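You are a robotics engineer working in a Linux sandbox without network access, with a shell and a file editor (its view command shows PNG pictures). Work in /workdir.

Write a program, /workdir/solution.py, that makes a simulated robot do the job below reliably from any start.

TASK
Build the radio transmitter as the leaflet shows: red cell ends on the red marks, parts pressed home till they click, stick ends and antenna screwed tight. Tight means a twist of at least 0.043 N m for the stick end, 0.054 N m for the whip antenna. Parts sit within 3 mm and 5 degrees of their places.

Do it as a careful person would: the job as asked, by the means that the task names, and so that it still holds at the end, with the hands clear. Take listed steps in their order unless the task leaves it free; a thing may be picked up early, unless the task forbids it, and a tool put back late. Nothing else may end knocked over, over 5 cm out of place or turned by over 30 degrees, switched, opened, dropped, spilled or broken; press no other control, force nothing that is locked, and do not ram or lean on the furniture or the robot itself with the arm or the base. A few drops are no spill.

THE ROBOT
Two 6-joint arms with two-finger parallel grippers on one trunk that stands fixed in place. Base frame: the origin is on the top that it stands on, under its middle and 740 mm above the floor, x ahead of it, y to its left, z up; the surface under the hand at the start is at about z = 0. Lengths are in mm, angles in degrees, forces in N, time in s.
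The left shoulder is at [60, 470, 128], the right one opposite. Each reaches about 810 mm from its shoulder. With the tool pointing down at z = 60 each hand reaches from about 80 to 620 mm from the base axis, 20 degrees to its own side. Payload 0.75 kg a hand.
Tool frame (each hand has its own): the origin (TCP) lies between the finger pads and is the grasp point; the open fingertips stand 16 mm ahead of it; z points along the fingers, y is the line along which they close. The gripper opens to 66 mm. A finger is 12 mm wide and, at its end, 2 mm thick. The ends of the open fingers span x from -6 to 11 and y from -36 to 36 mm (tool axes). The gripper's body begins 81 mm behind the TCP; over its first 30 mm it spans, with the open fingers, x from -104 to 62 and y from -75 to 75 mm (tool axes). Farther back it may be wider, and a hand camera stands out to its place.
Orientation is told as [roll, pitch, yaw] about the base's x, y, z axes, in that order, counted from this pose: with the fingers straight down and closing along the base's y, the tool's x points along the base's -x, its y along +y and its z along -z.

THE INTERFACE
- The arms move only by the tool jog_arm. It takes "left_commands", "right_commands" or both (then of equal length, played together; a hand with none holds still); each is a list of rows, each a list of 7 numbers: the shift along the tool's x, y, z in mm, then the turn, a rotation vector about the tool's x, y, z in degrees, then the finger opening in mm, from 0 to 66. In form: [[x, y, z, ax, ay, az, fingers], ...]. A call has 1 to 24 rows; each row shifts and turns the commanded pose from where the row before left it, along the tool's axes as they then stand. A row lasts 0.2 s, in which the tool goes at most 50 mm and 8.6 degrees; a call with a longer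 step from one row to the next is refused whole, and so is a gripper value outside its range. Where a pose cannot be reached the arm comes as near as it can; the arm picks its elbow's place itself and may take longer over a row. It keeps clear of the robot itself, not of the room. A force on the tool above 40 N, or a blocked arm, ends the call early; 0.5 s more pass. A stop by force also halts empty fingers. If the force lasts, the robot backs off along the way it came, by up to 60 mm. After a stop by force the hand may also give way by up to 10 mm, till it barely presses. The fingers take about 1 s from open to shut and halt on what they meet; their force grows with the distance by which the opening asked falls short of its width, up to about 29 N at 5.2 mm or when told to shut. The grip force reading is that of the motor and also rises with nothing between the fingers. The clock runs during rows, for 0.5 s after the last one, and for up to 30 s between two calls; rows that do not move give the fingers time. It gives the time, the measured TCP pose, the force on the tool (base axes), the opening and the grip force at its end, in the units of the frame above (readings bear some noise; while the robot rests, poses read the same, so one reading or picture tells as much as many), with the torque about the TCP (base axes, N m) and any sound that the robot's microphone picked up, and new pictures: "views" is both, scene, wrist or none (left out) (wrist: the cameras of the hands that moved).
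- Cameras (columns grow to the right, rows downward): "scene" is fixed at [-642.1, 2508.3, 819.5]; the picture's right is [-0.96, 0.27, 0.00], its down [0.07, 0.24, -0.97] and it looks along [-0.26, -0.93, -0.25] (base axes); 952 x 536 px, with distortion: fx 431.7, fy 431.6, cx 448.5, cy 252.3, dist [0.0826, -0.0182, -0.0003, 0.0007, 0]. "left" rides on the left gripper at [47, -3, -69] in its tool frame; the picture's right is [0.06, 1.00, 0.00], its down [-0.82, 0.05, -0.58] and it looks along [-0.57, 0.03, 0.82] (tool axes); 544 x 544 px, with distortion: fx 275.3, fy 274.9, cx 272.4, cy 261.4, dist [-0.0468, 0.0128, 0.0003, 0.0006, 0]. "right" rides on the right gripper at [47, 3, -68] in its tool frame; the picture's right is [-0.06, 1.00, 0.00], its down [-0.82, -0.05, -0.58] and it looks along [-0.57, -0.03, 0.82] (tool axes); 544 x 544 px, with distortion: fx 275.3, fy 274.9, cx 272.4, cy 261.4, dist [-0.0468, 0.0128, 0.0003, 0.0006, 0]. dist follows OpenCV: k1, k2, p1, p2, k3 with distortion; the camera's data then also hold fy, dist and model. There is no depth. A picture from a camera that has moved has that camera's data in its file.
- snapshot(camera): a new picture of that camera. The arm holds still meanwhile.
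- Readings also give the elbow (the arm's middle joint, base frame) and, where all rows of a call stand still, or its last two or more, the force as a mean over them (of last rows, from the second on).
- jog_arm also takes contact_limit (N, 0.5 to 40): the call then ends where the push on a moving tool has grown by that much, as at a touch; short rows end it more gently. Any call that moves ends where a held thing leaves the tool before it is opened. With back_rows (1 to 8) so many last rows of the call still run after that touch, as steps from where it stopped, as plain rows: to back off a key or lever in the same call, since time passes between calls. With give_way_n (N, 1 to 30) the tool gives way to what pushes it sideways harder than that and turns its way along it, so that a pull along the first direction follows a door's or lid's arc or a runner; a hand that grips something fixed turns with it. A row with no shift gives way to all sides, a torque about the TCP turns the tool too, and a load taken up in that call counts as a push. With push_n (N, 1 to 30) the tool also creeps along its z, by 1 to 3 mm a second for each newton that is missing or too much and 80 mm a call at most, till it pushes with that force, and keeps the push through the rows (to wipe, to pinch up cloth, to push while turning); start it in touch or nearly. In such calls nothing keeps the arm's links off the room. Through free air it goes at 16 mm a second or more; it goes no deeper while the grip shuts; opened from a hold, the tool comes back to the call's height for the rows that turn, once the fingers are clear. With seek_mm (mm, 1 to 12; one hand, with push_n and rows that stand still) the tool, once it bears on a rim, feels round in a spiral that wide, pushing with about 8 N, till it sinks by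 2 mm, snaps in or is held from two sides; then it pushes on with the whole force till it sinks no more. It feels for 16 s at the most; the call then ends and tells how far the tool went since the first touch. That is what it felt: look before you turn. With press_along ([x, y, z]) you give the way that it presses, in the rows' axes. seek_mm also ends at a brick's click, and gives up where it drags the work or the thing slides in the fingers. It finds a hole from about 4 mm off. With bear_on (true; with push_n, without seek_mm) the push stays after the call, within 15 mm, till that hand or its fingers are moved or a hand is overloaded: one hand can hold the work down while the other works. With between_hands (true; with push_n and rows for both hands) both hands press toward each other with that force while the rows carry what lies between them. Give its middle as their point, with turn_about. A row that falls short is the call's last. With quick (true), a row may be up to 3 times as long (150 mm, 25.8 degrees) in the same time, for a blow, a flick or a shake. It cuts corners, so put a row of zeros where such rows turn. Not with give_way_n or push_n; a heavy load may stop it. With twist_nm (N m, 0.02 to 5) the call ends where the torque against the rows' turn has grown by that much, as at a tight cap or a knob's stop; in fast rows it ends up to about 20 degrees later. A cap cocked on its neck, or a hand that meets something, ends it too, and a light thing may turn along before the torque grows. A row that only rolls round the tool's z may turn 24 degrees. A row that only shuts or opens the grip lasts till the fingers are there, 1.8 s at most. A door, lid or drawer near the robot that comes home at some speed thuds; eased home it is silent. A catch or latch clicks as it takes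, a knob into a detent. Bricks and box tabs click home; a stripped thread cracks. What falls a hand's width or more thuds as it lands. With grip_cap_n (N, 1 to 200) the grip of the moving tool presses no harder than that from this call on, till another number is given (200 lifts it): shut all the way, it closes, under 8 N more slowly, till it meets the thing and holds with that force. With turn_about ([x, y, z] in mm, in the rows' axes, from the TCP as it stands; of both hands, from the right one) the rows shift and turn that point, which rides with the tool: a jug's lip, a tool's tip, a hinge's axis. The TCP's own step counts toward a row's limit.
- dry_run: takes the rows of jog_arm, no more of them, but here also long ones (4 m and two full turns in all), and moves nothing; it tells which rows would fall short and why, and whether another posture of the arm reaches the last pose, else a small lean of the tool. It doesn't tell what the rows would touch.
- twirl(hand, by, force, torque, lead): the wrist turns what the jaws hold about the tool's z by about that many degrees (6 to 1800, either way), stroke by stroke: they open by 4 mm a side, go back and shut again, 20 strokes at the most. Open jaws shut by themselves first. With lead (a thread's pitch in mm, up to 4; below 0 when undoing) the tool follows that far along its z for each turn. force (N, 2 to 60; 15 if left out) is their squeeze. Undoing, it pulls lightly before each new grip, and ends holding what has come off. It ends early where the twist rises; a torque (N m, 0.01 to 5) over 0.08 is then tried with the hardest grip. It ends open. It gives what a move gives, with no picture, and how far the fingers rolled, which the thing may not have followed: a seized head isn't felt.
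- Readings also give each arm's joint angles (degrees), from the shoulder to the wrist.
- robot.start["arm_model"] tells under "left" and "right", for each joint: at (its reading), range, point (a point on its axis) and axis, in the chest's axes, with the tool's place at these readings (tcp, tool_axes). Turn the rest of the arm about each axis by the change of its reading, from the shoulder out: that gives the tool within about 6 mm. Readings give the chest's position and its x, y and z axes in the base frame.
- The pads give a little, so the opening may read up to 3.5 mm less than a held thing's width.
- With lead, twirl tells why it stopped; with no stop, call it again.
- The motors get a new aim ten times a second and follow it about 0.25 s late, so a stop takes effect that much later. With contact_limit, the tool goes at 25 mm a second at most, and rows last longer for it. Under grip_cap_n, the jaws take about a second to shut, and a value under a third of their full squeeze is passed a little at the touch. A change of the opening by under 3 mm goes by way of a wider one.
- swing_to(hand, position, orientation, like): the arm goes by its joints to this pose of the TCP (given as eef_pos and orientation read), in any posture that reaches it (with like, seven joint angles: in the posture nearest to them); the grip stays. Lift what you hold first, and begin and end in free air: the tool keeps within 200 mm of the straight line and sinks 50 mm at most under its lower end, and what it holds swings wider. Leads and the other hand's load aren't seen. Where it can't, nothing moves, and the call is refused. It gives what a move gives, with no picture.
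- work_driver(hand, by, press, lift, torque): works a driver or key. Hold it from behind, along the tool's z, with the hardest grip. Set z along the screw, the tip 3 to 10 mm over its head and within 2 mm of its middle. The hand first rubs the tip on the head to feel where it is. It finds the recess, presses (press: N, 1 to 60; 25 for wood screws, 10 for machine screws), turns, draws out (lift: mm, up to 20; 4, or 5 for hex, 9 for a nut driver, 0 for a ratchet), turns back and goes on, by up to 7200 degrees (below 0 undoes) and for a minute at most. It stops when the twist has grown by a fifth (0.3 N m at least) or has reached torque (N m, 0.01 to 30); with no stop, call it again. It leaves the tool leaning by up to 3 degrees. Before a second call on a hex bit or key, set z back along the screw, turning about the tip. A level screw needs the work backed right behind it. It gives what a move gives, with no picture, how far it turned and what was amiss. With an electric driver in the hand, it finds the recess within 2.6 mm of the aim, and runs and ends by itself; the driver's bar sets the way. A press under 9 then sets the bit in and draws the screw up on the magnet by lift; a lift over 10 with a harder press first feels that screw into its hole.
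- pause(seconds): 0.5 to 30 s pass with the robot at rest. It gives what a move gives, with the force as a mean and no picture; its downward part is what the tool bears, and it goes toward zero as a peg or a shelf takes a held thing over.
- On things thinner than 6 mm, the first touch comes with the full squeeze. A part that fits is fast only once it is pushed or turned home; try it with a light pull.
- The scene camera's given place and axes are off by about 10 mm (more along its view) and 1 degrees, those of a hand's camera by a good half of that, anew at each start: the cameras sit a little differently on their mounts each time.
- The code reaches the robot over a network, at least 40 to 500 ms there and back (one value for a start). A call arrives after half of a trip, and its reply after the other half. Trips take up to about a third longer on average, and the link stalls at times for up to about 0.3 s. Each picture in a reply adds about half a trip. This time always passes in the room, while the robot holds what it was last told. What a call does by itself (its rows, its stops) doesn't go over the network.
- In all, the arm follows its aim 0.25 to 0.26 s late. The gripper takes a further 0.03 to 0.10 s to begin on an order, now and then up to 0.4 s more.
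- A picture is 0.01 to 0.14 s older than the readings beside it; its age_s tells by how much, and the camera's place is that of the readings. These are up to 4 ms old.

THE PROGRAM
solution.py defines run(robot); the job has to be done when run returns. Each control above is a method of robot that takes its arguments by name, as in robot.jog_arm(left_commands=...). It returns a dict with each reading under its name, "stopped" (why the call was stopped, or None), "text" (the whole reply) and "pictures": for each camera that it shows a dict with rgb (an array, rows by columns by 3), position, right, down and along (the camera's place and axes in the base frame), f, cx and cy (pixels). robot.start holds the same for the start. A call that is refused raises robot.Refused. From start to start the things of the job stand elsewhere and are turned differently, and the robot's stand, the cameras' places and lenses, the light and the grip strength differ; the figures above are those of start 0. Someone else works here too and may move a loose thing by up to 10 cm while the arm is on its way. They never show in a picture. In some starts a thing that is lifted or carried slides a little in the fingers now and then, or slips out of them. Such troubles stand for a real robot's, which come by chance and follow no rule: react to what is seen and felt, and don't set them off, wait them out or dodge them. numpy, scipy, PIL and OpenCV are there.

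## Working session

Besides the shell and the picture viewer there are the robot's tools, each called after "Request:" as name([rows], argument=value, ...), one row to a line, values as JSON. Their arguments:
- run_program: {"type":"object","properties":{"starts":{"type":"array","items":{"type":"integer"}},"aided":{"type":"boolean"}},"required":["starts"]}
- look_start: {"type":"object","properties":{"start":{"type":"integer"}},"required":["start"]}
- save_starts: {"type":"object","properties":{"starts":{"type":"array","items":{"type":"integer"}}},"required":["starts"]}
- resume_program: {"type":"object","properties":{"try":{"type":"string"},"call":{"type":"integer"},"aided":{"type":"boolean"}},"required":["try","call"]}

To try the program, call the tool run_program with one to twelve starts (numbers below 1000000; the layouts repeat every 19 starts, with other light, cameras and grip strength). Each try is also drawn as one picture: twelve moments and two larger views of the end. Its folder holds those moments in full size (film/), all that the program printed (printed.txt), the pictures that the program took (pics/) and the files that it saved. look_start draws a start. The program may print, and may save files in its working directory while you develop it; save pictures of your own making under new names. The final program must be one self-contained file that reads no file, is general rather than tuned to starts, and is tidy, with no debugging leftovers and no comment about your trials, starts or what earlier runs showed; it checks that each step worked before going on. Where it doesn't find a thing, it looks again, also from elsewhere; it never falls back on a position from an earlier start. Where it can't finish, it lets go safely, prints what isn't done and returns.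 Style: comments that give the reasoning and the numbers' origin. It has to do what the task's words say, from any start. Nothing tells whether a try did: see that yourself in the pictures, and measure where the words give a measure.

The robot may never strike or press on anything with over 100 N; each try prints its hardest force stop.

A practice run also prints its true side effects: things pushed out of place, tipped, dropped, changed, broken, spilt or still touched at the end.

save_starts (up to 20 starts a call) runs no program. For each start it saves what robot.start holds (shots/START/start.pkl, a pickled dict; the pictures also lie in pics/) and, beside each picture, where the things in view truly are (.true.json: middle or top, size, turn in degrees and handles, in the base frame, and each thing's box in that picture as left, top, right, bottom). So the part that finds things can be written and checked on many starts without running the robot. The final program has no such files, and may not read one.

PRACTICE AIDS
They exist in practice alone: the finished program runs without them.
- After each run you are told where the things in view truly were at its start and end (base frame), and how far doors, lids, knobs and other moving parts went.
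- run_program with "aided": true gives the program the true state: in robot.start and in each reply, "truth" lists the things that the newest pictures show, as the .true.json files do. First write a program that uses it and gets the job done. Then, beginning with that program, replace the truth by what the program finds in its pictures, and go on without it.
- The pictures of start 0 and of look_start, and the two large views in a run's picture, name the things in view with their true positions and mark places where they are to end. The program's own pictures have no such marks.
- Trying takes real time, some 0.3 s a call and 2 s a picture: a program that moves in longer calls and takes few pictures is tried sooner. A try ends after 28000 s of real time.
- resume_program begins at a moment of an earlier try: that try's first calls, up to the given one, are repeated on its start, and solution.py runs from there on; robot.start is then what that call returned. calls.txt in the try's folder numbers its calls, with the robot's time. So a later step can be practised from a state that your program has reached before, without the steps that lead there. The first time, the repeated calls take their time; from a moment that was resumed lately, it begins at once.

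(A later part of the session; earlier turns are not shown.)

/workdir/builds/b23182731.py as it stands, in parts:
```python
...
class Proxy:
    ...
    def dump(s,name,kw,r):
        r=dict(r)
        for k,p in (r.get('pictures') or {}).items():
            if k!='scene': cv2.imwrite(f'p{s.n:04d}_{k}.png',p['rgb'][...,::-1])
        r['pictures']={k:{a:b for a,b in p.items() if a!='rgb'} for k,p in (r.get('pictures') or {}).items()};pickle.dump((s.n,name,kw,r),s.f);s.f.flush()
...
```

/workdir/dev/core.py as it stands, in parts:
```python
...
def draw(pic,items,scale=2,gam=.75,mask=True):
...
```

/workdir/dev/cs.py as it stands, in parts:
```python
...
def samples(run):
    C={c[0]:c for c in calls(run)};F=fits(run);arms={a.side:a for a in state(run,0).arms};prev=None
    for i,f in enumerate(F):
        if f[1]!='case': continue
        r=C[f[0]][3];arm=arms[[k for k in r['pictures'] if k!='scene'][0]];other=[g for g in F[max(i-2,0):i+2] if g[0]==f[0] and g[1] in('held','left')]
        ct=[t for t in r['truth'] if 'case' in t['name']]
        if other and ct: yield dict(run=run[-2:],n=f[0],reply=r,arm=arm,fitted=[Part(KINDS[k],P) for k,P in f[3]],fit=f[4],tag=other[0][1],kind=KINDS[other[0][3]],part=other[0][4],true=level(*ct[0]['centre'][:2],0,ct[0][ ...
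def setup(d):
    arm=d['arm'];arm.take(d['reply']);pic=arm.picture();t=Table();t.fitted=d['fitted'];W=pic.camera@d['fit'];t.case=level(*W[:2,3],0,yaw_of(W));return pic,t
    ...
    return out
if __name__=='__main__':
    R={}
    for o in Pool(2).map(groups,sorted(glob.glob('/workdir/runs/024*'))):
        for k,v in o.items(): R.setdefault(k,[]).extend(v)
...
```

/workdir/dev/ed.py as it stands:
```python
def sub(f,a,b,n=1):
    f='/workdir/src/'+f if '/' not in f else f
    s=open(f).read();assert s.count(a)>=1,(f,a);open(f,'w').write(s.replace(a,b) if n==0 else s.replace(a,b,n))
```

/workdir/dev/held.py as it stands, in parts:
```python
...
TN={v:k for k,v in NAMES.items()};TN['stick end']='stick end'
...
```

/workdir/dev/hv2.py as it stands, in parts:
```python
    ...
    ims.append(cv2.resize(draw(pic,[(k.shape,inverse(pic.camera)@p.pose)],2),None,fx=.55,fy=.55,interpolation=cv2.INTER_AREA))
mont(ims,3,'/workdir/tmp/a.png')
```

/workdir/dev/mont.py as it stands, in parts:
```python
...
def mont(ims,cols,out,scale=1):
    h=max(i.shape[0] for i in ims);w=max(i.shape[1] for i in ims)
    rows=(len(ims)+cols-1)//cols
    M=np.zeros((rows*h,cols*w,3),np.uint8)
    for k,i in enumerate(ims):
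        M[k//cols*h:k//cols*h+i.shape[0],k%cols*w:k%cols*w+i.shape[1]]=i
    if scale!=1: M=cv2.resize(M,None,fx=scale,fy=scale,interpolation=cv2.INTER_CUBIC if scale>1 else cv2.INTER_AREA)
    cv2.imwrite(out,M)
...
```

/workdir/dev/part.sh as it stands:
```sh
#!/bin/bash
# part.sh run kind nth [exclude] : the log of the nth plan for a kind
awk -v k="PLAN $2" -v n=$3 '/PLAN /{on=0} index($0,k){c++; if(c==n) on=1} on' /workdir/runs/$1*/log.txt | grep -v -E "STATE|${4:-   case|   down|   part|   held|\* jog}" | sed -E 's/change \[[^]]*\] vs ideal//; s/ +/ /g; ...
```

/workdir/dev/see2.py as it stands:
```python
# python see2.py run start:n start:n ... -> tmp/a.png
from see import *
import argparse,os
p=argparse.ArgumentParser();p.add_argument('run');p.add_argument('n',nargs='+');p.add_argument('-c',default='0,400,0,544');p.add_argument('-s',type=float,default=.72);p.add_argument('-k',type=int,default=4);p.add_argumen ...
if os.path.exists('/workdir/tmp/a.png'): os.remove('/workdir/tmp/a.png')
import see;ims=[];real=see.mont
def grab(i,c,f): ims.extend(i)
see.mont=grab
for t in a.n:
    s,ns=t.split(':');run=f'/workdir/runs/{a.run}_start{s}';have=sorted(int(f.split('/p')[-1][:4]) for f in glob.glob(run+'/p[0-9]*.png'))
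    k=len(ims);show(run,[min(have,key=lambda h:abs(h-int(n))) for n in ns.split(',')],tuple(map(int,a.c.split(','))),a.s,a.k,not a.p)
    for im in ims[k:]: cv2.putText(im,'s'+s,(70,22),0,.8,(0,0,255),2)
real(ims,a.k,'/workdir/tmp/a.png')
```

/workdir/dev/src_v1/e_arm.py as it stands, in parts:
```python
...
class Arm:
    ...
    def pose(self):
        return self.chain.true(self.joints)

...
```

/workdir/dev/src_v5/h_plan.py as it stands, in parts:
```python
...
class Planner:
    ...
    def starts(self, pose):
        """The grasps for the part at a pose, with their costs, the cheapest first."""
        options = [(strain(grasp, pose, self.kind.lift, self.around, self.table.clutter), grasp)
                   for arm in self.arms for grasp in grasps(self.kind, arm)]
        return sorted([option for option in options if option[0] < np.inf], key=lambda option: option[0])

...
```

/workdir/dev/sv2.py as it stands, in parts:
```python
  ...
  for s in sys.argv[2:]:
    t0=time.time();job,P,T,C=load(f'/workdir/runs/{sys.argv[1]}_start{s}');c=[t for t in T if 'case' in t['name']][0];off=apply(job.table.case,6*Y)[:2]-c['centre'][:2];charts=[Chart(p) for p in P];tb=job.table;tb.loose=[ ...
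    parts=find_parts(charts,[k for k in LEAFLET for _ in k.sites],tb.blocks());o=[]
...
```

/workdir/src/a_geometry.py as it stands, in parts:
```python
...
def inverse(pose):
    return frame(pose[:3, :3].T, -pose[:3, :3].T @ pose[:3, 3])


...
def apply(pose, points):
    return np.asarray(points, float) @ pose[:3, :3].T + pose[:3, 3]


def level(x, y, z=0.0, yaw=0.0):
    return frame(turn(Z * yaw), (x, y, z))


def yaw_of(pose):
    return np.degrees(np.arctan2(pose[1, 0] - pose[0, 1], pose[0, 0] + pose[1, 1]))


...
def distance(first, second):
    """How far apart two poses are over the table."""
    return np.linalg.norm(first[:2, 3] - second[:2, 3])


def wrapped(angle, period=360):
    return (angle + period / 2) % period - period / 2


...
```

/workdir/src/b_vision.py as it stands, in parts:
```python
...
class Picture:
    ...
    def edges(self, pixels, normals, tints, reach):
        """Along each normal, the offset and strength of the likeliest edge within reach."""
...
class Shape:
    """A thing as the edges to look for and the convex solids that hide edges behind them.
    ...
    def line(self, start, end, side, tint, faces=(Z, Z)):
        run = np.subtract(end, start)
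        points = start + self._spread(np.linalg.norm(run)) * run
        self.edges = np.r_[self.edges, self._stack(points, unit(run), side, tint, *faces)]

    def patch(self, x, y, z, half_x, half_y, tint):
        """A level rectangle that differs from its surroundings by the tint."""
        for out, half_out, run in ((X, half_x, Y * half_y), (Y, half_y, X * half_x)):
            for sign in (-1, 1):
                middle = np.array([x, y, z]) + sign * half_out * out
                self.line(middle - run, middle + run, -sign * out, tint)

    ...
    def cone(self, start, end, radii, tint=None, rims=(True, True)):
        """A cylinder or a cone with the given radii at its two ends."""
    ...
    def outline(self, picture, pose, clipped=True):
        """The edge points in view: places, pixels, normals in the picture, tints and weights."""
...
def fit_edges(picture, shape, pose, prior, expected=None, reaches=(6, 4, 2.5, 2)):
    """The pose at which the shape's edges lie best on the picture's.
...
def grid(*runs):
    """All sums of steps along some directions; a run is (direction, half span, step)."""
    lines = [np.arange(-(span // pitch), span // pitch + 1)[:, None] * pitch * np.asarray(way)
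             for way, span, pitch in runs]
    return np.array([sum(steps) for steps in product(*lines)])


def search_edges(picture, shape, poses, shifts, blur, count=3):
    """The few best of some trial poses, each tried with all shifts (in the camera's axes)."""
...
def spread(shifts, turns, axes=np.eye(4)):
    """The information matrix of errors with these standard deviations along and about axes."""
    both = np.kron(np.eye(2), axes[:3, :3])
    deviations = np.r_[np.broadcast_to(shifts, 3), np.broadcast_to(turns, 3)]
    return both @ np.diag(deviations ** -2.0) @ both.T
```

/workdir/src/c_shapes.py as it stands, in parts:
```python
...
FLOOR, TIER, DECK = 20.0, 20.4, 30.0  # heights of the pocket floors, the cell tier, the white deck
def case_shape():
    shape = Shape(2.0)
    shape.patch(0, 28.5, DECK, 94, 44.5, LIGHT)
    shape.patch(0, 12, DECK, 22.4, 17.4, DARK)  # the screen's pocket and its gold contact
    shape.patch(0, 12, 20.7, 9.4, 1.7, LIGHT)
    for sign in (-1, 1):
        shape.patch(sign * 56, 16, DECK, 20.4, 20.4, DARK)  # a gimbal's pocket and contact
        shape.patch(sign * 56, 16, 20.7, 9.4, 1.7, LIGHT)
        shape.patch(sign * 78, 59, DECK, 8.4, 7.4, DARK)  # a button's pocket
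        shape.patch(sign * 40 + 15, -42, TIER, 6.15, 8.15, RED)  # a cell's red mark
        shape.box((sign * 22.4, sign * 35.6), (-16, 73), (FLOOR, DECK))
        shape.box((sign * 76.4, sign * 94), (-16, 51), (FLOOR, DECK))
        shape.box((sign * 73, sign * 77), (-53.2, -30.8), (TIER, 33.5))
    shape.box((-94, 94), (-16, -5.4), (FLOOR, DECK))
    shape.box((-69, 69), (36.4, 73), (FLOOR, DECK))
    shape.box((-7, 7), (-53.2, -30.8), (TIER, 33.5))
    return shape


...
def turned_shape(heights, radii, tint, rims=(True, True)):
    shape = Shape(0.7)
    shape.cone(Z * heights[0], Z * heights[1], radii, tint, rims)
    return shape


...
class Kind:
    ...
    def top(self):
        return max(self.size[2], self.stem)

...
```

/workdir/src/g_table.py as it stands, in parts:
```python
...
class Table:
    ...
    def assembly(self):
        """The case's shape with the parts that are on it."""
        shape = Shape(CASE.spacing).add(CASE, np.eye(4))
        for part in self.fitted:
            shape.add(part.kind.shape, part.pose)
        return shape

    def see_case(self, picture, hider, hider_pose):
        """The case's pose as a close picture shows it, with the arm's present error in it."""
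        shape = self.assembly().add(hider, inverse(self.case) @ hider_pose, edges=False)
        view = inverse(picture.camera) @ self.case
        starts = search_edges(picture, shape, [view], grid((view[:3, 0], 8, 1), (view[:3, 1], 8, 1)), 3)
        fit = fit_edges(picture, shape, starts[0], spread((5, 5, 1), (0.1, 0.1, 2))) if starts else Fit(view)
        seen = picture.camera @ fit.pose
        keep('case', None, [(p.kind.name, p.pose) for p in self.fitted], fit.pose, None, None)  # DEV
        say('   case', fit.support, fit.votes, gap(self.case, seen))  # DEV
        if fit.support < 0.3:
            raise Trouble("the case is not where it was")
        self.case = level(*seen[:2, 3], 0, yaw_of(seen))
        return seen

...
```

```bash
cd /workdir/dev && cat > cs2.py <<'E'
from cs import *
import importlib
def seq(run):
    prev=None
    for d in samples(run):
        pic,t=setup(d);now=t.case
        if prev is not None and distance(prev,now)<7: t.case=prev
        prev=now
        yield d,pic,t
def bench(run):
    out=[]
    for d,pic,t in seq(run):
        if d['kind'].twist and d['tag']=='left' and 'S' not in MODE: continue
        sup=[];core.say=lambda *a:sup.append(a[1:3]);case0=t.case
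        try: seen=t.see_case(pic,d['kind'].shape,pic.camera@d['part'])
        except Trouble: out.append((d['run'],d['n'],d['kind'].name,d['tag'],sup[0][0],sup[0][1],*[np.nan]*6));continue
        k=d['kind'];mid=apply(pic.camera@d['part'],Z*k.top/2);c=[x for x in d['reply']['truth'] if x['name']==TN[k.name]];e=np.full(3,np.nan)
        if c and d['tag']=='held' and k is not COVER:
            x=min(c,key=lambda t:np.linalg.norm(t['centre']-mid));e=apply(inverse(seen),mid)-apply(inverse(d['true']),x['centre'])
        out.append((d['run'],d['n'],k.name,d['tag'],sup[0][0],sup[0][1],seen[2,3],*e,wrapped(yaw_of(seen)-yaw_of(d['true'])),0))
    return out
MODE=''
def report(R):
    for k in KINDS:
      for tag in('held','left'):
        r=[x for x in R if x[2]==k and x[3]==tag]
        if not r: continue
        A=np.array([x[4:11] for x in r],float);xy=np.hypot(A[:,3],A[:,4]);bad=[x for x,q in zip(r,xy) if not abs(x[6])<1.8 or q>2.5 or x[4]<.4]
        print('%-9s %s n %3d sup %.2f p5 %.2f votes %3.0f | z %5.2f sd %.2f | rel xy %.2f z %5.2f sd %.2f |'%(k,tag,len(r),A[:,0].mean(),np.percentile(A[:,0],5),A[:,1].mean(),np.nanmean(A[:,2]),np.nanstd(A[:,2]),np.sqrt(np.nanmean(xy**2)),np.nanmean(A[:,5]),np.nanstd(A[:,5])),len(bad),' '.join('%s:%d'%x[:2] for x in bad[:9]))
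if __name__=='__main__':
    import warnings;warnings.simplefilter('ignore')
    R=sum(Pool(2).map(bench,sorted(sum((glob.glob('/workdir/runs/'+r+'*') for r in sys.argv[1:]),[]))),[]);pickle.dump(R,open('/workdir/tmp/cs.pkl','wb'));report(R)
E
time python cs2.py 024
```

```text
screen    held n  41 sup 0.91 p5 0.85 votes 288 | z  0.08 sd 0.23 | rel xy 0.62 z  0.54 sd 0.35 | 0 
screen    left n  12 sup 0.95 p5 0.90 votes 347 | z  0.04 sd 0.19 | rel xy nan z   nan sd nan | 0 
button    held n  83 sup 0.86 p5 0.75 votes 190 | z  0.21 sd 0.85 | rel xy 1.60 z  0.07 sd 0.89 | 6 53:74 56:75 56:76 56:77 56:80 64:95
button    left n  25 sup 0.87 p5 0.66 votes 256 | z  0.07 sd 0.85 | rel xy nan z   nan sd nan | 1 56:88
wheel     held n  96 sup 0.70 p5 0.55 votes 254 | z  0.14 sd 0.38 | rel xy 0.88 z  0.02 sd 0.46 | 3 53:119 56:124 56:132
wheel     left n  24 sup 0.80 p5 0.71 votes 374 | z -0.02 sd 0.30 | rel xy nan z   nan sd nan | 0 
cell      held n 119 sup 0.82 p5 0.60 votes 176 | z  0.44 sd 0.53 | rel xy 1.01 z -0.06 sd 0.86 | 5 48:196 52:156 57:188 57:189 64:218
cell      left n  24 sup 0.82 p5 0.73 votes 270 | z  0.61 sd 0.58 | rel xy nan z   nan sd nan | 2 48:202 57:198
cover     held n 161 sup 0.76 p5 0.57 votes 191 | z  0.97 sd 0.44 | rel xy nan z   nan sd nan | 7 48:214 48:215 48:216 48:221 57:209 57:210 57:211
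cover     left n  13 sup 0.81 p5 0.60 votes 303 | z  0.83 sd 0.44 | rel xy nan z   nan sd nan | 1 57:220
gimbal    held n  97 sup 0.69 p5 0.55 votes 375 | z  0.14 sd 0.45 | rel xy 0.82 z  0.45 sd 0.51 | 0 
gimbal    left n  24 sup 0.76 p5 0.61 votes 565 | z  0.10 sd 0.41 | rel xy nan z   nan sd nan | 0 
bezel     held n 105 sup 0.66 p5 0.52 votes 365 | z  0.15 sd 0.34 | rel xy 0.81 z -0.15 sd 0.37 | 0 
bezel     left n  24 sup 0.73 p5 0.62 votes 562 | z  0.09 sd 0.29 | rel xy nan z   nan sd nan | 0 
stick end held n  91 sup 0.69 p5 0.52 votes 418 | z -0.06 sd 0.29 | rel xy 1.54 z  0.19 sd 1.24 | 3 48:387 48:388 48:389
antenna   held n  41 sup 0.62 p5 0.48 votes 351 | z  0.08 sd 0.51 | rel xy 1.06 z -0.00 sd 0.81 | 0 
real	1m17.599s
user	2m31.867s
sys	0m1.312s
```

```bash
cd /workdir/dev && python - <<'E'
from ed import sub
sub('g_table.py','''        fit = fit_edges(picture, shape, starts[0], spread((5, 5, 1), (0.1, 0.1, 2))) if starts else Fit(view)
''','''        fit = Fit(starts[0] if starts else view)
        # Its height is known well.  Left free at first, it would let a wall's foot pass for its top.
        for rise, reaches in ((0.02, (5, 3, 2)), (0.3, (2, 2))):
            fit = fit_edges(picture, shape, fit.pose, spread((5, 5, rise), (0.1, 0.1, 2)), reaches=reaches)
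''')
E
python cs2.py 024;  python - <<'E'
from ed import sub
sub('g_table.py','''        shape = Shape(CASE.spacing).add(CASE, np.eye(4))
        for part in self.fitted:
            shape.add(part.kind.shape, part.pose)
        return shape
''','''        shape = Shape(CASE.spacing)
        for part in self.fitted:
            shape.add(part.kind.shape, part.pose)
        shape.edges = shape.edges[shape.edges[:, 0, 2] > DECK + 1]  # lower ones are lost in pockets and shadows
        return shape.add(CASE, np.eye(4))
''')
E
echo; python cs2.py 024
```

```text
screen    held n  41 sup 0.91 p5 0.85 votes 288 | z  0.07 sd 0.18 | rel xy 0.62 z  0.55 sd 0.35 | 0 
screen    left n  12 sup 0.95 p5 0.90 votes 347 | z  0.03 sd 0.17 | rel xy nan z   nan sd nan | 0 
button    held n  83 sup 0.85 p5 0.68 votes 188 | z  0.01 sd 0.23 | rel xy 1.41 z  0.26 sd 0.63 | 5 53:74 56:76 56:77 56:80 64:95
button    left n  25 sup 0.87 p5 0.77 votes 256 | z -0.06 sd 0.23 | rel xy nan z   nan sd nan | 0 
wheel     held n  96 sup 0.70 p5 0.54 votes 253 | z  0.04 sd 0.17 | rel xy 0.83 z  0.06 sd 0.40 | 2 53:119 57:159
wheel     left n  24 sup 0.80 p5 0.70 votes 375 | z -0.03 sd 0.19 | rel xy nan z   nan sd nan | 0 
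cell      held n 119 sup 0.81 p5 0.53 votes 174 | z  0.20 sd 0.24 | rel xy 1.03 z  0.26 sd 0.64 | 3 48:196 52:156 64:218
cell      left n  24 sup 0.81 p5 0.68 votes 268 | z  0.34 sd 0.31 | rel xy nan z   nan sd nan | 0 
cover     held n 161 sup 0.75 p5 0.52 votes 189 | z  0.50 sd 0.24 | rel xy nan z   nan sd nan | 0 
cover     left n  13 sup 0.79 p5 0.55 votes 298 | z  0.43 sd 0.20 | rel xy nan z   nan sd nan | 0 
gimbal    held n  97 sup 0.67 p5 0.51 votes 370 | z  0.05 sd 0.23 | rel xy 0.83 z  0.50 sd 0.43 | 0 
gimbal    left n  24 sup 0.75 p5 0.54 votes 559 | z  0.03 sd 0.25 | rel xy nan z   nan sd nan | 0 
bezel     held n 105 sup 0.64 p5 0.49 votes 356 | z  0.07 sd 0.20 | rel xy 0.80 z -0.09 sd 0.32 | 0 
bezel     left n  24 sup 0.73 p5 0.63 votes 561 | z  0.06 sd 0.20 | rel xy nan z   nan sd nan | 0 
stick end held n  91 sup 0.69 p5 0.52 votes 417 | z -0.05 sd 0.19 | rel xy 1.54 z  0.17 sd 1.24 | 3 48:387 48:388 48:389
antenna   held n  41 sup 0.60 p5 0.39 votes 344 | z -0.05 sd 0.25 | rel xy 1.08 z  0.09 sd 0.68 | 3 49:437 56:481 64:499

screen    held n  41 sup 0.91 p5 0.85 votes 288 | z  0.07 sd 0.18 | rel xy 0.62 z  0.55 sd 0.35 | 0 
screen    left n  12 sup 0.95 p5 0.90 votes 347 | z  0.03 sd 0.17 | rel xy nan z   nan sd nan | 0 
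button    held n  83 sup 0.86 p5 0.76 votes 189 | z  0.01 sd 0.22 | rel xy 1.29 z  0.26 sd 0.63 | 3 56:76 56:77 56:80
button    left n  25 sup 0.88 p5 0.79 votes 254 | z -0.05 sd 0.24 | rel xy nan z   nan sd nan | 0 
wheel     held n  96 sup 0.71 p5 0.55 votes 251 | z  0.03 sd 0.16 | rel xy 0.92 z  0.08 sd 0.40 | 2 53:119 57:159
wheel     left n  24 sup 0.82 p5 0.72 votes 373 | z -0.02 sd 0.19 | rel xy nan z   nan sd nan | 0 
cell      held n 119 sup 0.83 p5 0.54 votes 171 | z  0.20 sd 0.23 | rel xy 1.03 z  0.25 sd 0.65 | 3 48:196 52:156 64:218
cell      left n  24 sup 0.83 p5 0.66 votes 261 | z  0.33 sd 0.30 | rel xy nan z   nan sd nan | 0 
cover     held n 161 sup 0.76 p5 0.52 votes 188 | z  0.50 sd 0.25 | rel xy nan z   nan sd nan | 0 
cover     left n  13 sup 0.81 p5 0.55 votes 291 | z  0.43 sd 0.20 | rel xy nan z   nan sd nan | 0 
gimbal    held n  97 sup 0.68 p5 0.52 votes 337 | z  0.05 sd 0.22 | rel xy 0.86 z  0.51 sd 0.42 | 0 
gimbal    left n  24 sup 0.77 p5 0.64 votes 509 | z  0.02 sd 0.25 | rel xy nan z   nan sd nan | 0 
bezel     held n 105 sup 0.64 p5 0.48 votes 301 | z  0.07 sd 0.18 | rel xy 1.04 z -0.12 sd 0.33 | 4 55:246 55:247 55:261 64:299
bezel     left n  24 sup 0.75 p5 0.63 votes 491 | z  0.03 sd 0.19 | rel xy nan z   nan sd nan | 0 
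stick end held n  91 sup 0.72 p5 0.55 votes 368 | z -0.06 sd 0.19 | rel xy 1.60 z  0.18 sd 1.23 | 4 48:387 48:388 48:389 65:382
antenna   held n  41 sup 0.61 p5 0.42 votes 289 | z -0.02 sd 0.24 | rel xy 1.08 z  0.10 sd 0.78 | 2 64:499 64:502
```

```bash
cd /workdir/dev && cat > cs3.py <<'E'
from cs2 import *
ims=[];want=[tuple(a.split(':')) for a in sys.argv[2:]]
for s in sorted(set(w[0] for w in want)):
    for d,pic,t in seq(f'/workdir/runs/{sys.argv[1]}_start{s}'):
        if (s,str(d['n'])) not in want: continue
        sup=[];core.say=lambda *a:sup.append(a[1:]);c0=t.case
        try: seen=t.see_case(pic,d['kind'].shape,pic.camera@d['part'])
        except Trouble: seen=c0
        V=inverse(pic.camera)@seen;sh=t.assembly().add(d['kind'].shape,inverse(V)@d['part'],edges=False);print(s,d['n'],sup,gap(pic.camera@d['fit'],seen))
        im=cv2.resize(draw(pic,[(sh,V)],2,mask=False)[:900],None,fx=.6,fy=.6,interpolation=cv2.INTER_AREA);cv2.putText(im,f"{s}:{d['n']}",(5,22),0,.8,(0,0,255),2);ims.append(im)
mont(ims,3,'/workdir/tmp/a.png')
E
python cs3.py 024 56:76 53:119 57:159 55:246 64:499 48:196
```

```text
48 196 [(np.float64(0.37129924738695735), np.float64(84.4), array([-0.21, -0.43, -0.  , -0.01,  0.  , -0.86]))] [-0.63  0.57 -1.81  0.06  0.   -0.15]
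53 119 [(np.float64(0.5600706533160679), np.float64(99.41951639064249), array([0.06, 2.27, 0.13, 0.09, 0.04, 0.01]))] [-0.09  0.03 -0.11  0.07  0.    0.  ]
55 246 [(np.float64(0.4409731714600706), np.float64(204.84015253444107), array([ 2.71,  0.64,  0.16, -0.06, -0.2 , -0.03]))] [ 2.58 -0.2  -0.51 -0.09 -0.39  0.14]
56 76 [(np.float64(0.6697971992938824), np.float64(96.4898696193594), array([ 0.17, -0.7 ,  0.06,  0.01,  0.04, -0.03]))] [-0.23 -1.21 -3.85  0.02  0.12 -0.05]
57 159 [(np.float64(0.4688304609646821), np.float64(121.85501195121931), array([-1.34, -1.28, -0.1 ,  0.3 , -0.23,  0.36]))] [-1.59 -0.38 -1.72 -0.26  0.34  0.34]
64 499 [(np.float64(0.3528605275147577), np.float64(115.25597249426148), array([-0.13,  0.17, -0.04,  0.29,  0.13, -0.02]))] [-0.16  0.19 -0.93  0.21  0.2  -0.05]
```

View /workdir/tmp/a.png

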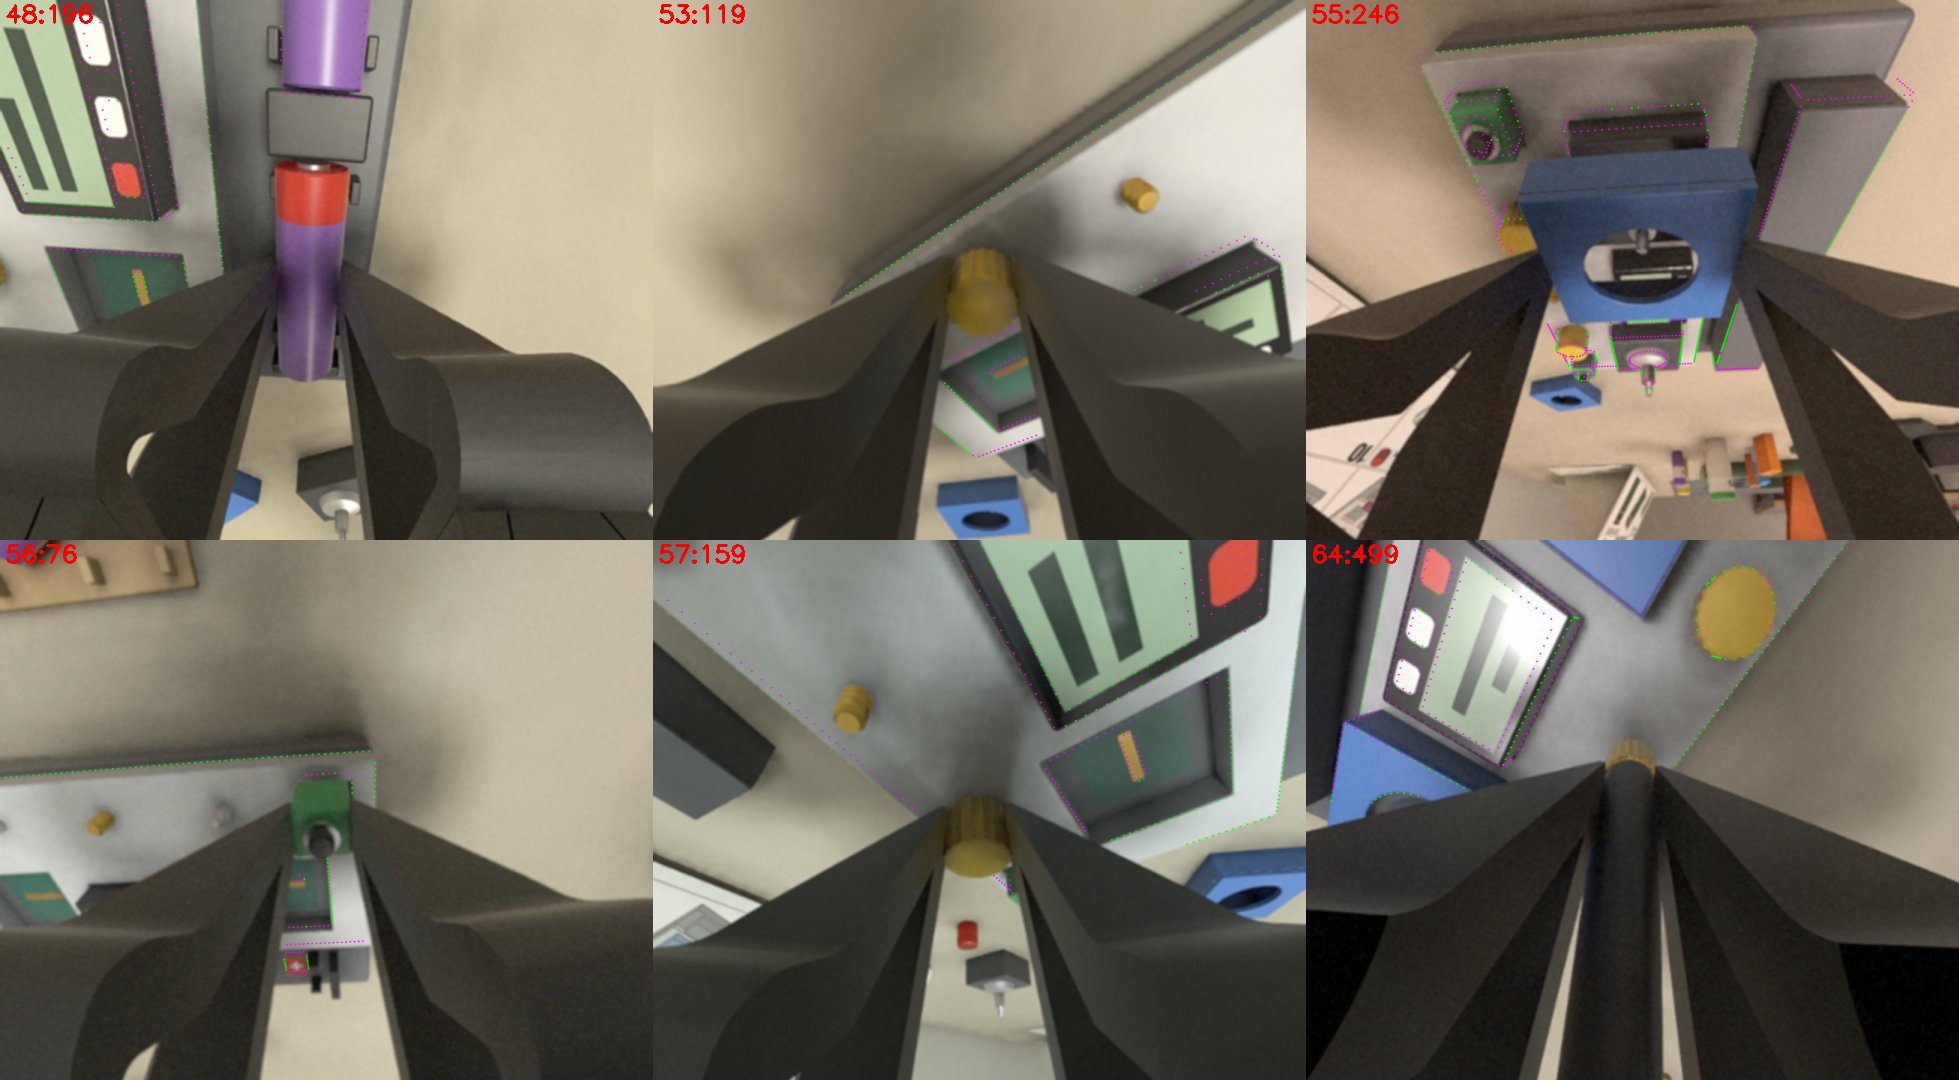

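```bash
cd /workdir/dev && python see2.py 024 56:76 53:119 55:246 57:159 49:52 50:52 -c 0,300,0,544 -s 1.15 -k 3 -p
```

```text
(no output)
```

View /workdir/tmp/a.png

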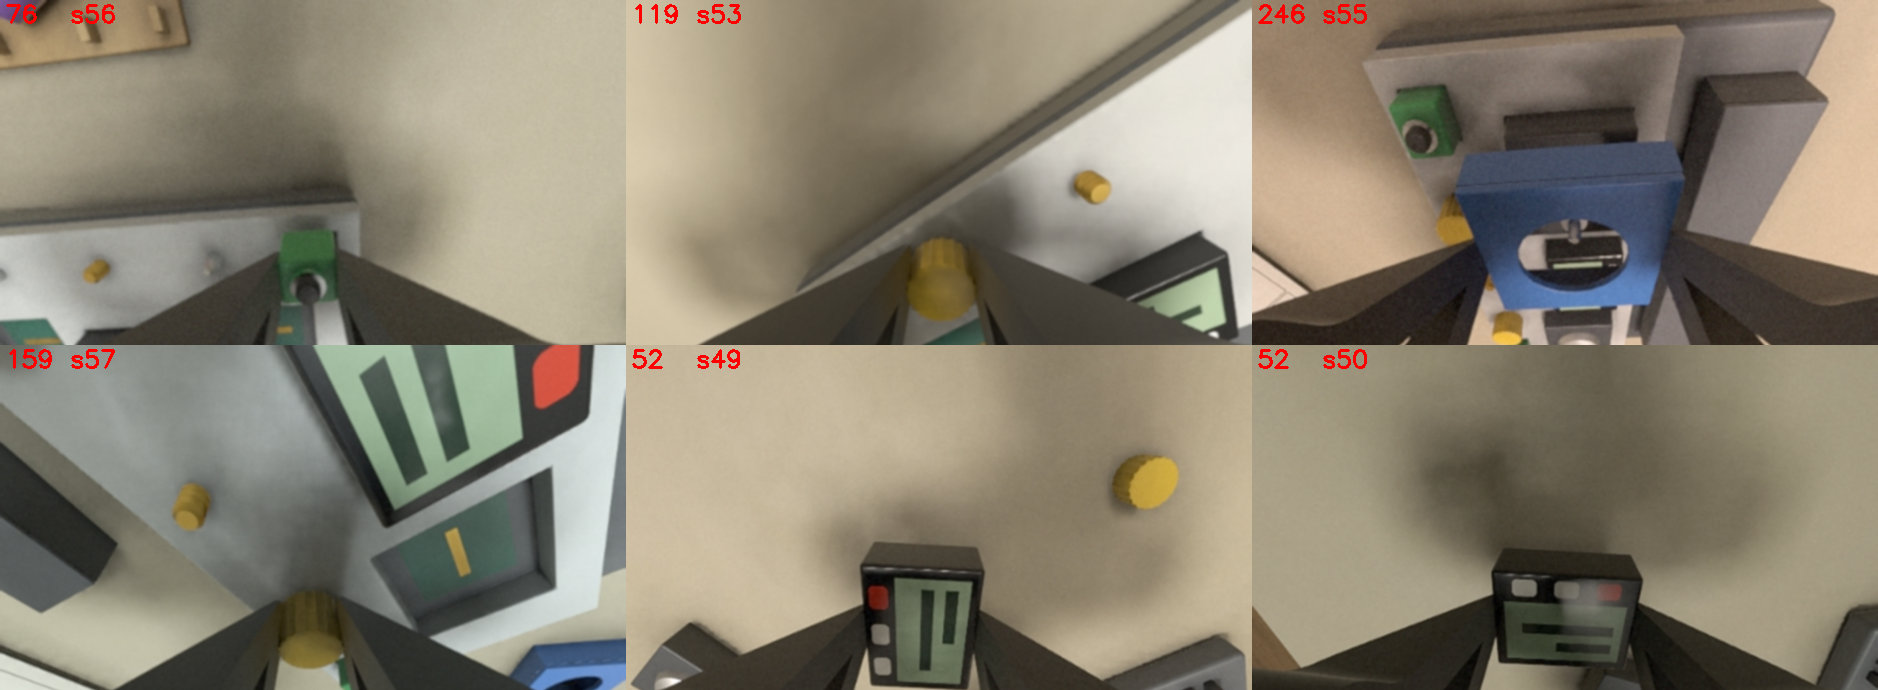

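```bash
cd /workdir/dev && cat > cs4.py <<'E'
from cs import *
def meas(run):
    out={}
    for d in samples(run):
        if d['kind'] not in (SCREEN,BUTTON,WHEEL,CELL): continue
        pic,t=setup(d);V=d['fit'];hid=t.assembly().add(d['kind'].shape,inverse(V)@d['part'],edges=False)
        f=fit_edges(pic,hid,V,spread((5,5,1),(.1,.1,2)),reaches=(2,))
        if f.support<.8: continue
        V=f.pose
        def test(key,s,reach=3):
            s.solids=np.r_[hid.solids[len(hid.solids)-len(d['kind'].shape.solids):],s.solids] if 'stud' not in key[0] else np.r_[hid.solids,s.solids]
            p,uv,n,ti,w=s.outline(pic,V)
            if len(p)<3: return
            off,st=pic.edges(uv,n,ti,2);good=(abs(off)<.7)&(st>.0875);out.setdefault(key,[]).append((w.sum(),(w*good).sum()))
        for z in np.arange(18,23.1,.5):
          for nm,a,b,o in (('front',(-94,73),(94,73),Y),('back',(-94,-16),(94,-16),-Y),('side',(94,-16),(94,73),X),('side',(-94,-16),(-94,73),-X)):
            s=Shape(2.);s.line(np.r_[a,z],np.r_[b,z],Z,LIGHT,(o,o));test((nm,z),s)
        for r in (2.2,2.5,2.8,3.1):
          for h in (37,37.5,38,38.5,39,39.5,40):
            s=Shape(.7);s.cone((0,59,30),(0,59,h),r,YELLOW);test(('stud',r,h),s)
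    return out
R={}
for o in Pool(2).map(meas,sorted(glob.glob('/workdir/runs/024*'))):
    for k,v in o.items(): R.setdefault(k,[]).extend(v)
cur=None
for k in sorted(R):
    a=np.array(R[k])
    if k[:-1]!=cur: cur=k[:-1];print();print(*cur,len(a),'w%.0f'%a[:,0].mean(),end=': ')
    print('%s=%.2f'%(k[-1],a[:,1].sum()/a[:,0].sum()),end=' ')
E
python cs4.py
```

```text
back 122 w49: 18.0=0.00 18.5=0.02 19.0=0.06 19.5=0.17 20.0=0.30 20.5=0.37 21.0=0.37 21.5=0.30 22.0=0.22 22.5=0.12 23.0=0.07 
front 8 w70: 18.0=0.01 18.5=0.19 19.0=0.54 19.5=0.70 20.0=0.70 20.5=0.69 21.0=0.53 21.5=0.26 22.0=0.08 22.5=0.02 23.0=0.01 
side 48 w41: 18.0=0.04 18.5=0.08 19.0=0.20 19.5=0.36 20.0=0.71 20.5=0.97 21.0=0.60 21.5=0.18 22.0=0.02 22.5=0.00 23.0=0.00 
stud 2.2 161 w13: 37=0.19 37.5=0.20 38=0.21 38.5=0.25 39=0.33 39.5=0.32 40=0.26 
stud 2.5 161 w14: 37=0.31 37.5=0.34 38=0.39 38.5=0.47 39=0.46 39.5=0.36 40=0.36 
stud 2.8 161 w15: 37=0.45 37.5=0.50 38=0.61 38.5=0.63 39=0.50 39.5=0.44 40=0.43 
stud 3.1 162 w17: 37=0.42 37.5=0.48 38=0.48 38.5=0.39 39=0.33 39.5=0.28 40=0.27 
```

```bash
cd /workdir/dev && python - <<'E'
from ed import sub
sub('c_shapes.py','''    shape.patch(0, 12, DECK, 22.4, 17.4, DARK)''','''    for out, middle, run in ((X, (94, 28.5), 44.5 * Y), (-X, (-94, 28.5), 44.5 * Y), (Y, (0, 73), 94 * X), (-Y, (0, -16), 94 * X)):
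        shape.line((*middle, TIER) - run, (*middle, TIER) + run, Z, LIGHT, (out, out))  # the foot of its wall
    shape.add(turned_shape((DECK, 38.3), 2.85, YELLOW), level(0, 59))  # the antenna's stud
    shape.patch(0, 12, DECK, 22.4, 17.4, DARK)''')
sub('g_table.py','''        starts = search_edges(picture, shape, [view], grid((view[:3, 0], 8, 1), (view[:3, 1], 8, 1)), 3)
        fit = Fit(starts[0] if starts else view)
        # Its height is known well.  Left free at first, it would let a wall's foot pass for its top.
        for rise, reaches in ((0.02, (5, 3, 2)), (0.3, (2, 2))):
            fit = fit_edges(picture, shape, fit.pose, spread((5, 5, rise), (0.1, 0.1, 2)), reaches=reaches)
''','''        trials = [view @ level(0, 0, z) for z in (-1, 0, 1)]
        starts = search_edges(picture, shape, trials, grid((view[:3, 0], 8, 1), (view[:3, 1], 8, 1)), 3)
        fit = max((fit_edges(picture, shape, start, spread((5, 5, 0.6), (0.1, 0.1, 2)), view) for start in [view, *starts]),
                  key=lambda one: one.votes)
''')
E
time python cs2.py 024
```

```text
screen    held n  41 sup 0.88 p5 0.78 votes 312 | z  0.08 sd 0.23 | rel xy 0.53 z  0.54 sd 0.35 | 0 
screen    left n  12 sup 0.90 p5 0.77 votes 363 | z  0.04 sd 0.19 | rel xy nan z   nan sd nan | 0 
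button    held n  83 sup 0.89 p5 0.80 votes 227 | z  0.04 sd 0.31 | rel xy 0.98 z  0.22 sd 0.63 | 0 
button    left n  25 sup 0.90 p5 0.80 votes 292 | z -0.09 sd 0.29 | rel xy nan z   nan sd nan | 0 
wheel     held n  96 sup 0.74 p5 0.59 votes 270 | z  0.17 sd 0.35 | rel xy 0.76 z -0.04 sd 0.40 | 0 
wheel     left n  24 sup 0.83 p5 0.78 votes 389 | z -0.03 sd 0.28 | rel xy nan z   nan sd nan | 0 
cell      held n 119 sup 0.78 p5 0.57 votes 191 | z  0.39 sd 0.50 | rel xy 1.02 z -0.01 sd 0.84 | 4 52:156 57:188 57:189 64:218
cell      left n  24 sup 0.77 p5 0.68 votes 283 | z  0.52 sd 0.58 | rel xy nan z   nan sd nan | 1 48:202
cover     held n 161 sup 0.71 p5 0.56 votes 212 | z  0.89 sd 0.43 | rel xy nan z   nan sd nan | 5 48:214 57:209 57:210 57:211 64:245
cover     left n  13 sup 0.73 p5 0.53 votes 319 | z  0.71 sd 0.50 | rel xy nan z   nan sd nan | 1 57:220
gimbal    held n  97 sup 0.68 p5 0.55 votes 360 | z  0.13 sd 0.40 | rel xy 0.80 z  0.46 sd 0.49 | 0 
gimbal    left n  24 sup 0.77 p5 0.65 votes 536 | z  0.08 sd 0.37 | rel xy nan z   nan sd nan | 0 
bezel     held n 105 sup 0.68 p5 0.58 votes 351 | z  0.15 sd 0.36 | rel xy 0.75 z -0.17 sd 0.41 | 0 
bezel     left n  24 sup 0.76 p5 0.64 votes 528 | z  0.07 sd 0.27 | rel xy nan z   nan sd nan | 0 
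stick end held n  91 sup 0.73 p5 0.56 votes 383 | z -0.06 sd 0.26 | rel xy 1.57 z  0.20 sd 1.25 | 3 48:387 48:388 48:389
antenna   held n  41 sup 0.66 p5 0.58 votes 320 | z  0.10 sd 0.45 | rel xy 1.00 z  0.02 sd 0.83 | 0 
real	2m46.324s
user	5m27.270s
sys	0m2.449s
```

```bash
cd /workdir/dev && cat > cs5.py <<'E'
from cs2 import *
def meas(run):
    out={}
    for d,pic,t in list(seq(run)):
        if d['tag']!='left': continue
        V=d['fit'];hid=t.assembly().add(d['kind'].shape,inverse(V)@d['part'],edges=False)
        s=copy(CASE);s.solids=hid.solids
        f=fit_edges(pic,s,V,spread((5,5,.3),(.1,.1,2)),inverse(pic.camera)@t.case,reaches=(3,2,2))
        if f.support<.7 or f.votes<120: continue
        for p in t.fitted:
            s=Shape(p.kind.shape.spacing).add(p.kind.shape,np.eye(4)).add(hid,inverse(p.pose),edges=False)
            if not p.kind.twist: s.edges=s.edges[s.edges[:,0,2]+p.pose[2,3]>31]
            g=max((fit_edges(pic,s,f.pose@p.pose@level(0,0,z),spread((.3,.3,3),(.1,.1,1 if p.kind.symmetry else .05)),reaches=(3,2,2)) for z in ((-2,-4) if p.kind.twist else (0,1))),key=lambda g:g.votes)
            if g.votes>15 and g.support>.5: out.setdefault(p.kind.name,[]).append([*gap(f.pose@p.pose,g.pose)[:3],g.support])
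    return out
R={}
for o in Pool(2).map(meas,sorted(glob.glob('/workdir/runs/024*'))):
    for k,v in o.items(): R.setdefault(k,[]).extend(v)
for k,v in R.items(): a=np.array(v);print(k,len(a),np.median(a,0),a.std(0))
E
python cs5.py
```

```text
button 221 [ 0.01 -0.    0.89  0.84] [0.18 0.14 0.54 0.09]
screen 230 [-0.1  -0.17  0.9   0.9 ] [0.31 0.15 0.67 0.1 ]
wheel 242 [-0.05  0.04  0.98  0.97] [0.14 0.13 0.46 0.06]
cell 7 [ 0.07 -0.25  0.38  0.68] [0.07 0.22 0.95 0.11]
cover 152 [ 0.09  0.25 -0.62  0.95] [0.39 0.39 0.42 0.08]
gimbal 16 [-0.04 -0.13  0.8   0.94] [0.24 0.24 0.16 0.06]
bezel 258 [ 0.07 -0.04  0.36  0.86] [0.23 0.26 0.64 0.09]
stick end 51 [-0.02  0.05 -2.36  0.83] [0.19 0.23 0.62 0.14]
```

```bash
cd /workdir/runs && for s in 49 50 52 54 55 57 64 65; do echo -n "$s: "; grep -E "LEFT AT (stick end|antenna)|DONE (stick|ant)" 024_start$s/log.txt | sed -E 's/.*LEFT AT (stick end|antenna) ([0-9.]+) [0-9.]+ \[ *([-0-9.e]+) +([-0-9.e]+) +([-0-9.e]+).*/\5(\2)/; s/.*DONE.*/\n   /' | tr '\n' ' ' | fold -w 220; echo; done; ../dev/part.sh 024_start55 antenna 1
```

```text
49: 62.22(0.83) 60.46(0.84) 63.15(0.82) 62.71(0.83) 62.16(0.80) 61.48(0.82) 60.92(0.86) 60.38(0.74) 59.55(0.80) 59.1(0.83) 58.75(0.81)      63.5(0.89) 62.82(0.92) 63.2(0.95) 62.94(0.96) 62.55(0.86) 61.26(0.95) 60.74(0.90) 59
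.82(0.85) 59.21(0.89) 58.55(0.91) 59.04(0.86) 58.82(0.97)      32.79(0.89) 33.9(0.75) 33.51(0.69) 32.59(0.12) 32.72(0.76) 32.17(0.76) 30.86(0.74) 30.69(0.56) 30.5(0.73)      
50: 61.74(0.84) 63.03(0.91) 63.83(0.84) 63.3(0.91) 62.35(0.90) 61.98(0.82) 61.03(0.84) 60.43(0.77) 59.13(0.73) 59.19(0.85) 57.86(0.88)      62.49(0.73) 62.7(0.82) 63.35(0.86) 62.65(0.85) 62.34(0.83) 61.52(0.75) 60.99(0.80) 6
0.2(0.87) 59.56(0.76) 59.19(0.84) 59.21(0.87)      33.49(0.91) 32.35(0.82) 33.81(0.87) 33.69(0.75) 32.59(0.87) 31.19(0.82) 31.71(0.86) 31.88(0.80) 30.9(0.84)      
52: 63.02(0.87) 61.89(0.92) 63.84(0.85) 63.56(0.77) 62.71(0.79) 62.1(0.80) 61.46(0.78) 61.(0.80) 60.46(0.76) 59.72(0.81) 59.76(0.79) 58.2(0.94)      62.(0.88) 63.1(0.87) 63.75(0.79) 63.18(0.80) 62.71(0.80) 62.22(0.76) 61.46(
0.73) 60.77(0.78) 59.83(0.82) 59.46(0.77) 59.62(0.83) 58.8(0.95)      33.54(0.86) 34.19(0.81) 32.95(0.76) 33.2(0.76) 32.4(0.75) 31.53(0.75) 30.6(0.74) 31.08(0.71) 31.11(0.77) 30.36(0.73) 30.61(0.76) 30.39(0.87)      
54: 61.6(0.80) 60.87(0.85) 63.12(0.91) 62.19(0.91) 61.65(0.86) 61.15(0.89) 60.26(0.87) 59.68(0.91) 59.11(0.84) 58.44(0.83) 57.63(0.87)      61.67(0.78) 62.72(0.79) 62.99(0.80) 62.14(0.72) 61.36(0.76) 60.65(0.81) 60.41(0.77) 
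59.69(0.77) 59.04(0.78) 58.52(0.83) 58.55(0.85)      32.45(0.79) 31.18(0.74) 32.02(0.22) 34.2(0.71) 32.51(0.70) 32.39(0.68) 32.25(0.22) 31.95(0.75) 29.5(0.82)      
55: 61.38(0.82) 60.64(0.85) 62.66(0.85) 61.93(0.83) 61.42(0.81) 60.84(0.83) 60.34(0.82) 59.65(0.85) 59.02(0.85) 58.44(0.90) 57.74(0.88)      63.47(0.80) 62.47(0.84) 62.69(0.81) 62.19(0.79) 61.66(0.77) 60.88(0.78) 60.29(0.86)
 59.72(0.78) 58.82(0.67) 58.63(0.75) 59.37(0.81)      32.82(0.91) 33.18(0.65) 34.25(0.78) 33.11(0.22) 32.16(0.77) 31.96(0.81) 31.4(0.76) 30.04(0.75) 30.57(0.76)      
57: 61.62(0.85) 62.63(0.84) 63.14(0.71) 62.1(0.71) 62.02(0.71) 61.42(0.68) 60.48(0.71) 59.9(0.69) 59.72(0.73) 58.71(0.69) 58.28(0.92)      62.16(0.80) 60.66(0.79) 62.91(0.81) 62.46(0.85) 61.64(0.87) 60.83(0.86) 60.17(0.87) 5
9.69(0.78) 58.95(0.82) 58.71(0.89) 57.84(0.84)      32.95(0.96) 32.8(0.84) 34.23(0.73) 34.11(0.66) 32.86(0.70) 31.68(0.77) 30.57(0.74) 30.68(0.78) 29.51(0.83)      
64: 62.27(0.79) 62.14(0.89) 64.07(0.77) 63.28(0.72) 62.79(0.75) 62.08(0.77) 61.36(0.73) 60.86(0.75) 59.93(0.66) 59.53(0.70) 59.21(0.64) 57.97(0.92)      62.43(0.83) 63.16(0.84) 63.32(0.70) 62.88(0.80) 62.24(0.76) 61.54(0.75)
 60.91(0.79) 60.49(0.72) 59.8(0.68) 59.35(0.67) 59.65(0.75) 58.4(0.90)      34.13(0.78) 34.04(0.80) 34.14(0.84) 34.35(0.84) 34.27(0.79) 34.42(0.75) 34.38(0.74) 32.95(0.76) 31.19(0.85)      
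65: 63.14(0.90) 60.54(0.88) 63.04(0.83) 61.92(0.83) 61.31(0.85) 60.73(0.81) 59.78(0.89) 59.41(0.78) 58.62(0.82) 58.04(0.77) 57.47(0.97)      62.6(0.92) 61.43(0.91) 62.78(0.84) 62.54(0.82) 61.94(0.81) 61.31(0.86) 60.73(0.79) 
59.7(0.74) 59.37(0.75) 58.88(0.73) 58.56(0.98)      32.03(0.87) 31.72(0.82) 32.84(0.76) 32.78(0.79) 31.91(0.79) 30.98(0.76) 30.98(0.76) 30.75(0.78) 29.55(0.89)      
438 PLAN antenna [493.17 -245.41] right 30 0 0.76 [0. 59.] 90.00
446 seen offset [-3.88 -3.09 59.07 0.39 0.01 -0.26]
447 seen offset [-0.75 -1.29 42.63 -0.15 -0.2 -0.33]
448 seen offset [-1.73 -0.68 39.52 -0.54 0.44 0.11]
449 seen offset [-1.64 -1.33 39.4 -0.67 0.51 0.1 ]
450 sink to 36.50 [0.13 -1.61 38.9 -0.06 0.06 0.16] F [5.8 8.2 1.6]
451 sink to 33.90 [1. -0.34 37.81 0.23 -0.23 0.19] F [-4.3 -5.2 1.2]
452 seen offset [0.46 -0.4 35.98 0.09 -0.07 0.26]
452 ENTERED antenna 0 36.00
455 LEFT AT antenna 0.91 45.66 [0.06 0.03 32.82 -0.1 0.06 0. ]
457 LEFT AT antenna 0.65 25.79 [-0.23 0.26 33.18 0.09 -0.09 -0. ]
459 LEFT AT antenna 0.78 101.96 [0.04 -0.27 34.25 -0.01 0.15 0. ]
459 centre [1.38 1.45 0.55] 0.00
463 gripped 10.80 10.20 [0.88 2.22 0.3 ]
464 stroke 0 False 319.80 [1.4 1.83 39.56] [-0.03 0.05 0.03] 
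465 LEFT AT antenna 0.22 27.57 [-0.08 -0.02 33.11 -0.22 0.31 -0. ]
465 centre [2.22 2.73 0.98] 0.00
468 gripped 11.20 8.80 [1.01 5.09 0.39]
469 stroke 1 False 319.42 [0.82 6.88 39.64] [-0.1 0.13 0.04] 
470 LEFT AT antenna 0.77 81.61 [-0.55 -0.35 32.16 -0.01 0.16 0. ]
470 centre [2.07 12.21 1.14] 0.00
474 gripped 11.20 9.80 [0.08 1.66 0.31]
475 stroke 2 False 319.77 [0.91 2.05 39.23] [-0.04 0.06 0. ] 
476 LEFT AT antenna 0.81 106.56 [-0.18 -0.26 31.96 0.1 -0.2 -0. ]
476 centre [1.01 1.2 1.27] 0.00
478 gripped 11.20 9.50 [0.52 1.79 1.06]
479 stroke 3 False 319.68 [0.78 2.98 39.3 ] [-0.08 0.1 0.05] 
480 LEFT AT antenna 0.76 99.78 [-0.07 -0.2 31.4 0.09 -0.22 -0. ]
480 centre [1.01 1.74 1.35] 0.00
482 gripped 10.80 9.60 [0.62 2.06 1.19]
484 stroke 4 True 162.72 [0.66 1.22 163.82] [0.11 0. 0.01] 
485 LEFT AT antenna 0.75 96.78 [-0.81 -0.07 30.04 -0.15 0.13 0. ]
485 centre [3.81 1.82 1.37] 0.00
489 gripped 10.80 22.20 [1.36 3.2 0.62]
491 TIGHT 5 3.91 [0.12 -0.12 -0.07] 
493 LEFT AT antenna 0.76 32.15 [-0.48 -0.05 30.57 0.05 0.04 0. ]
493 DONE antenna True 
497 END
```

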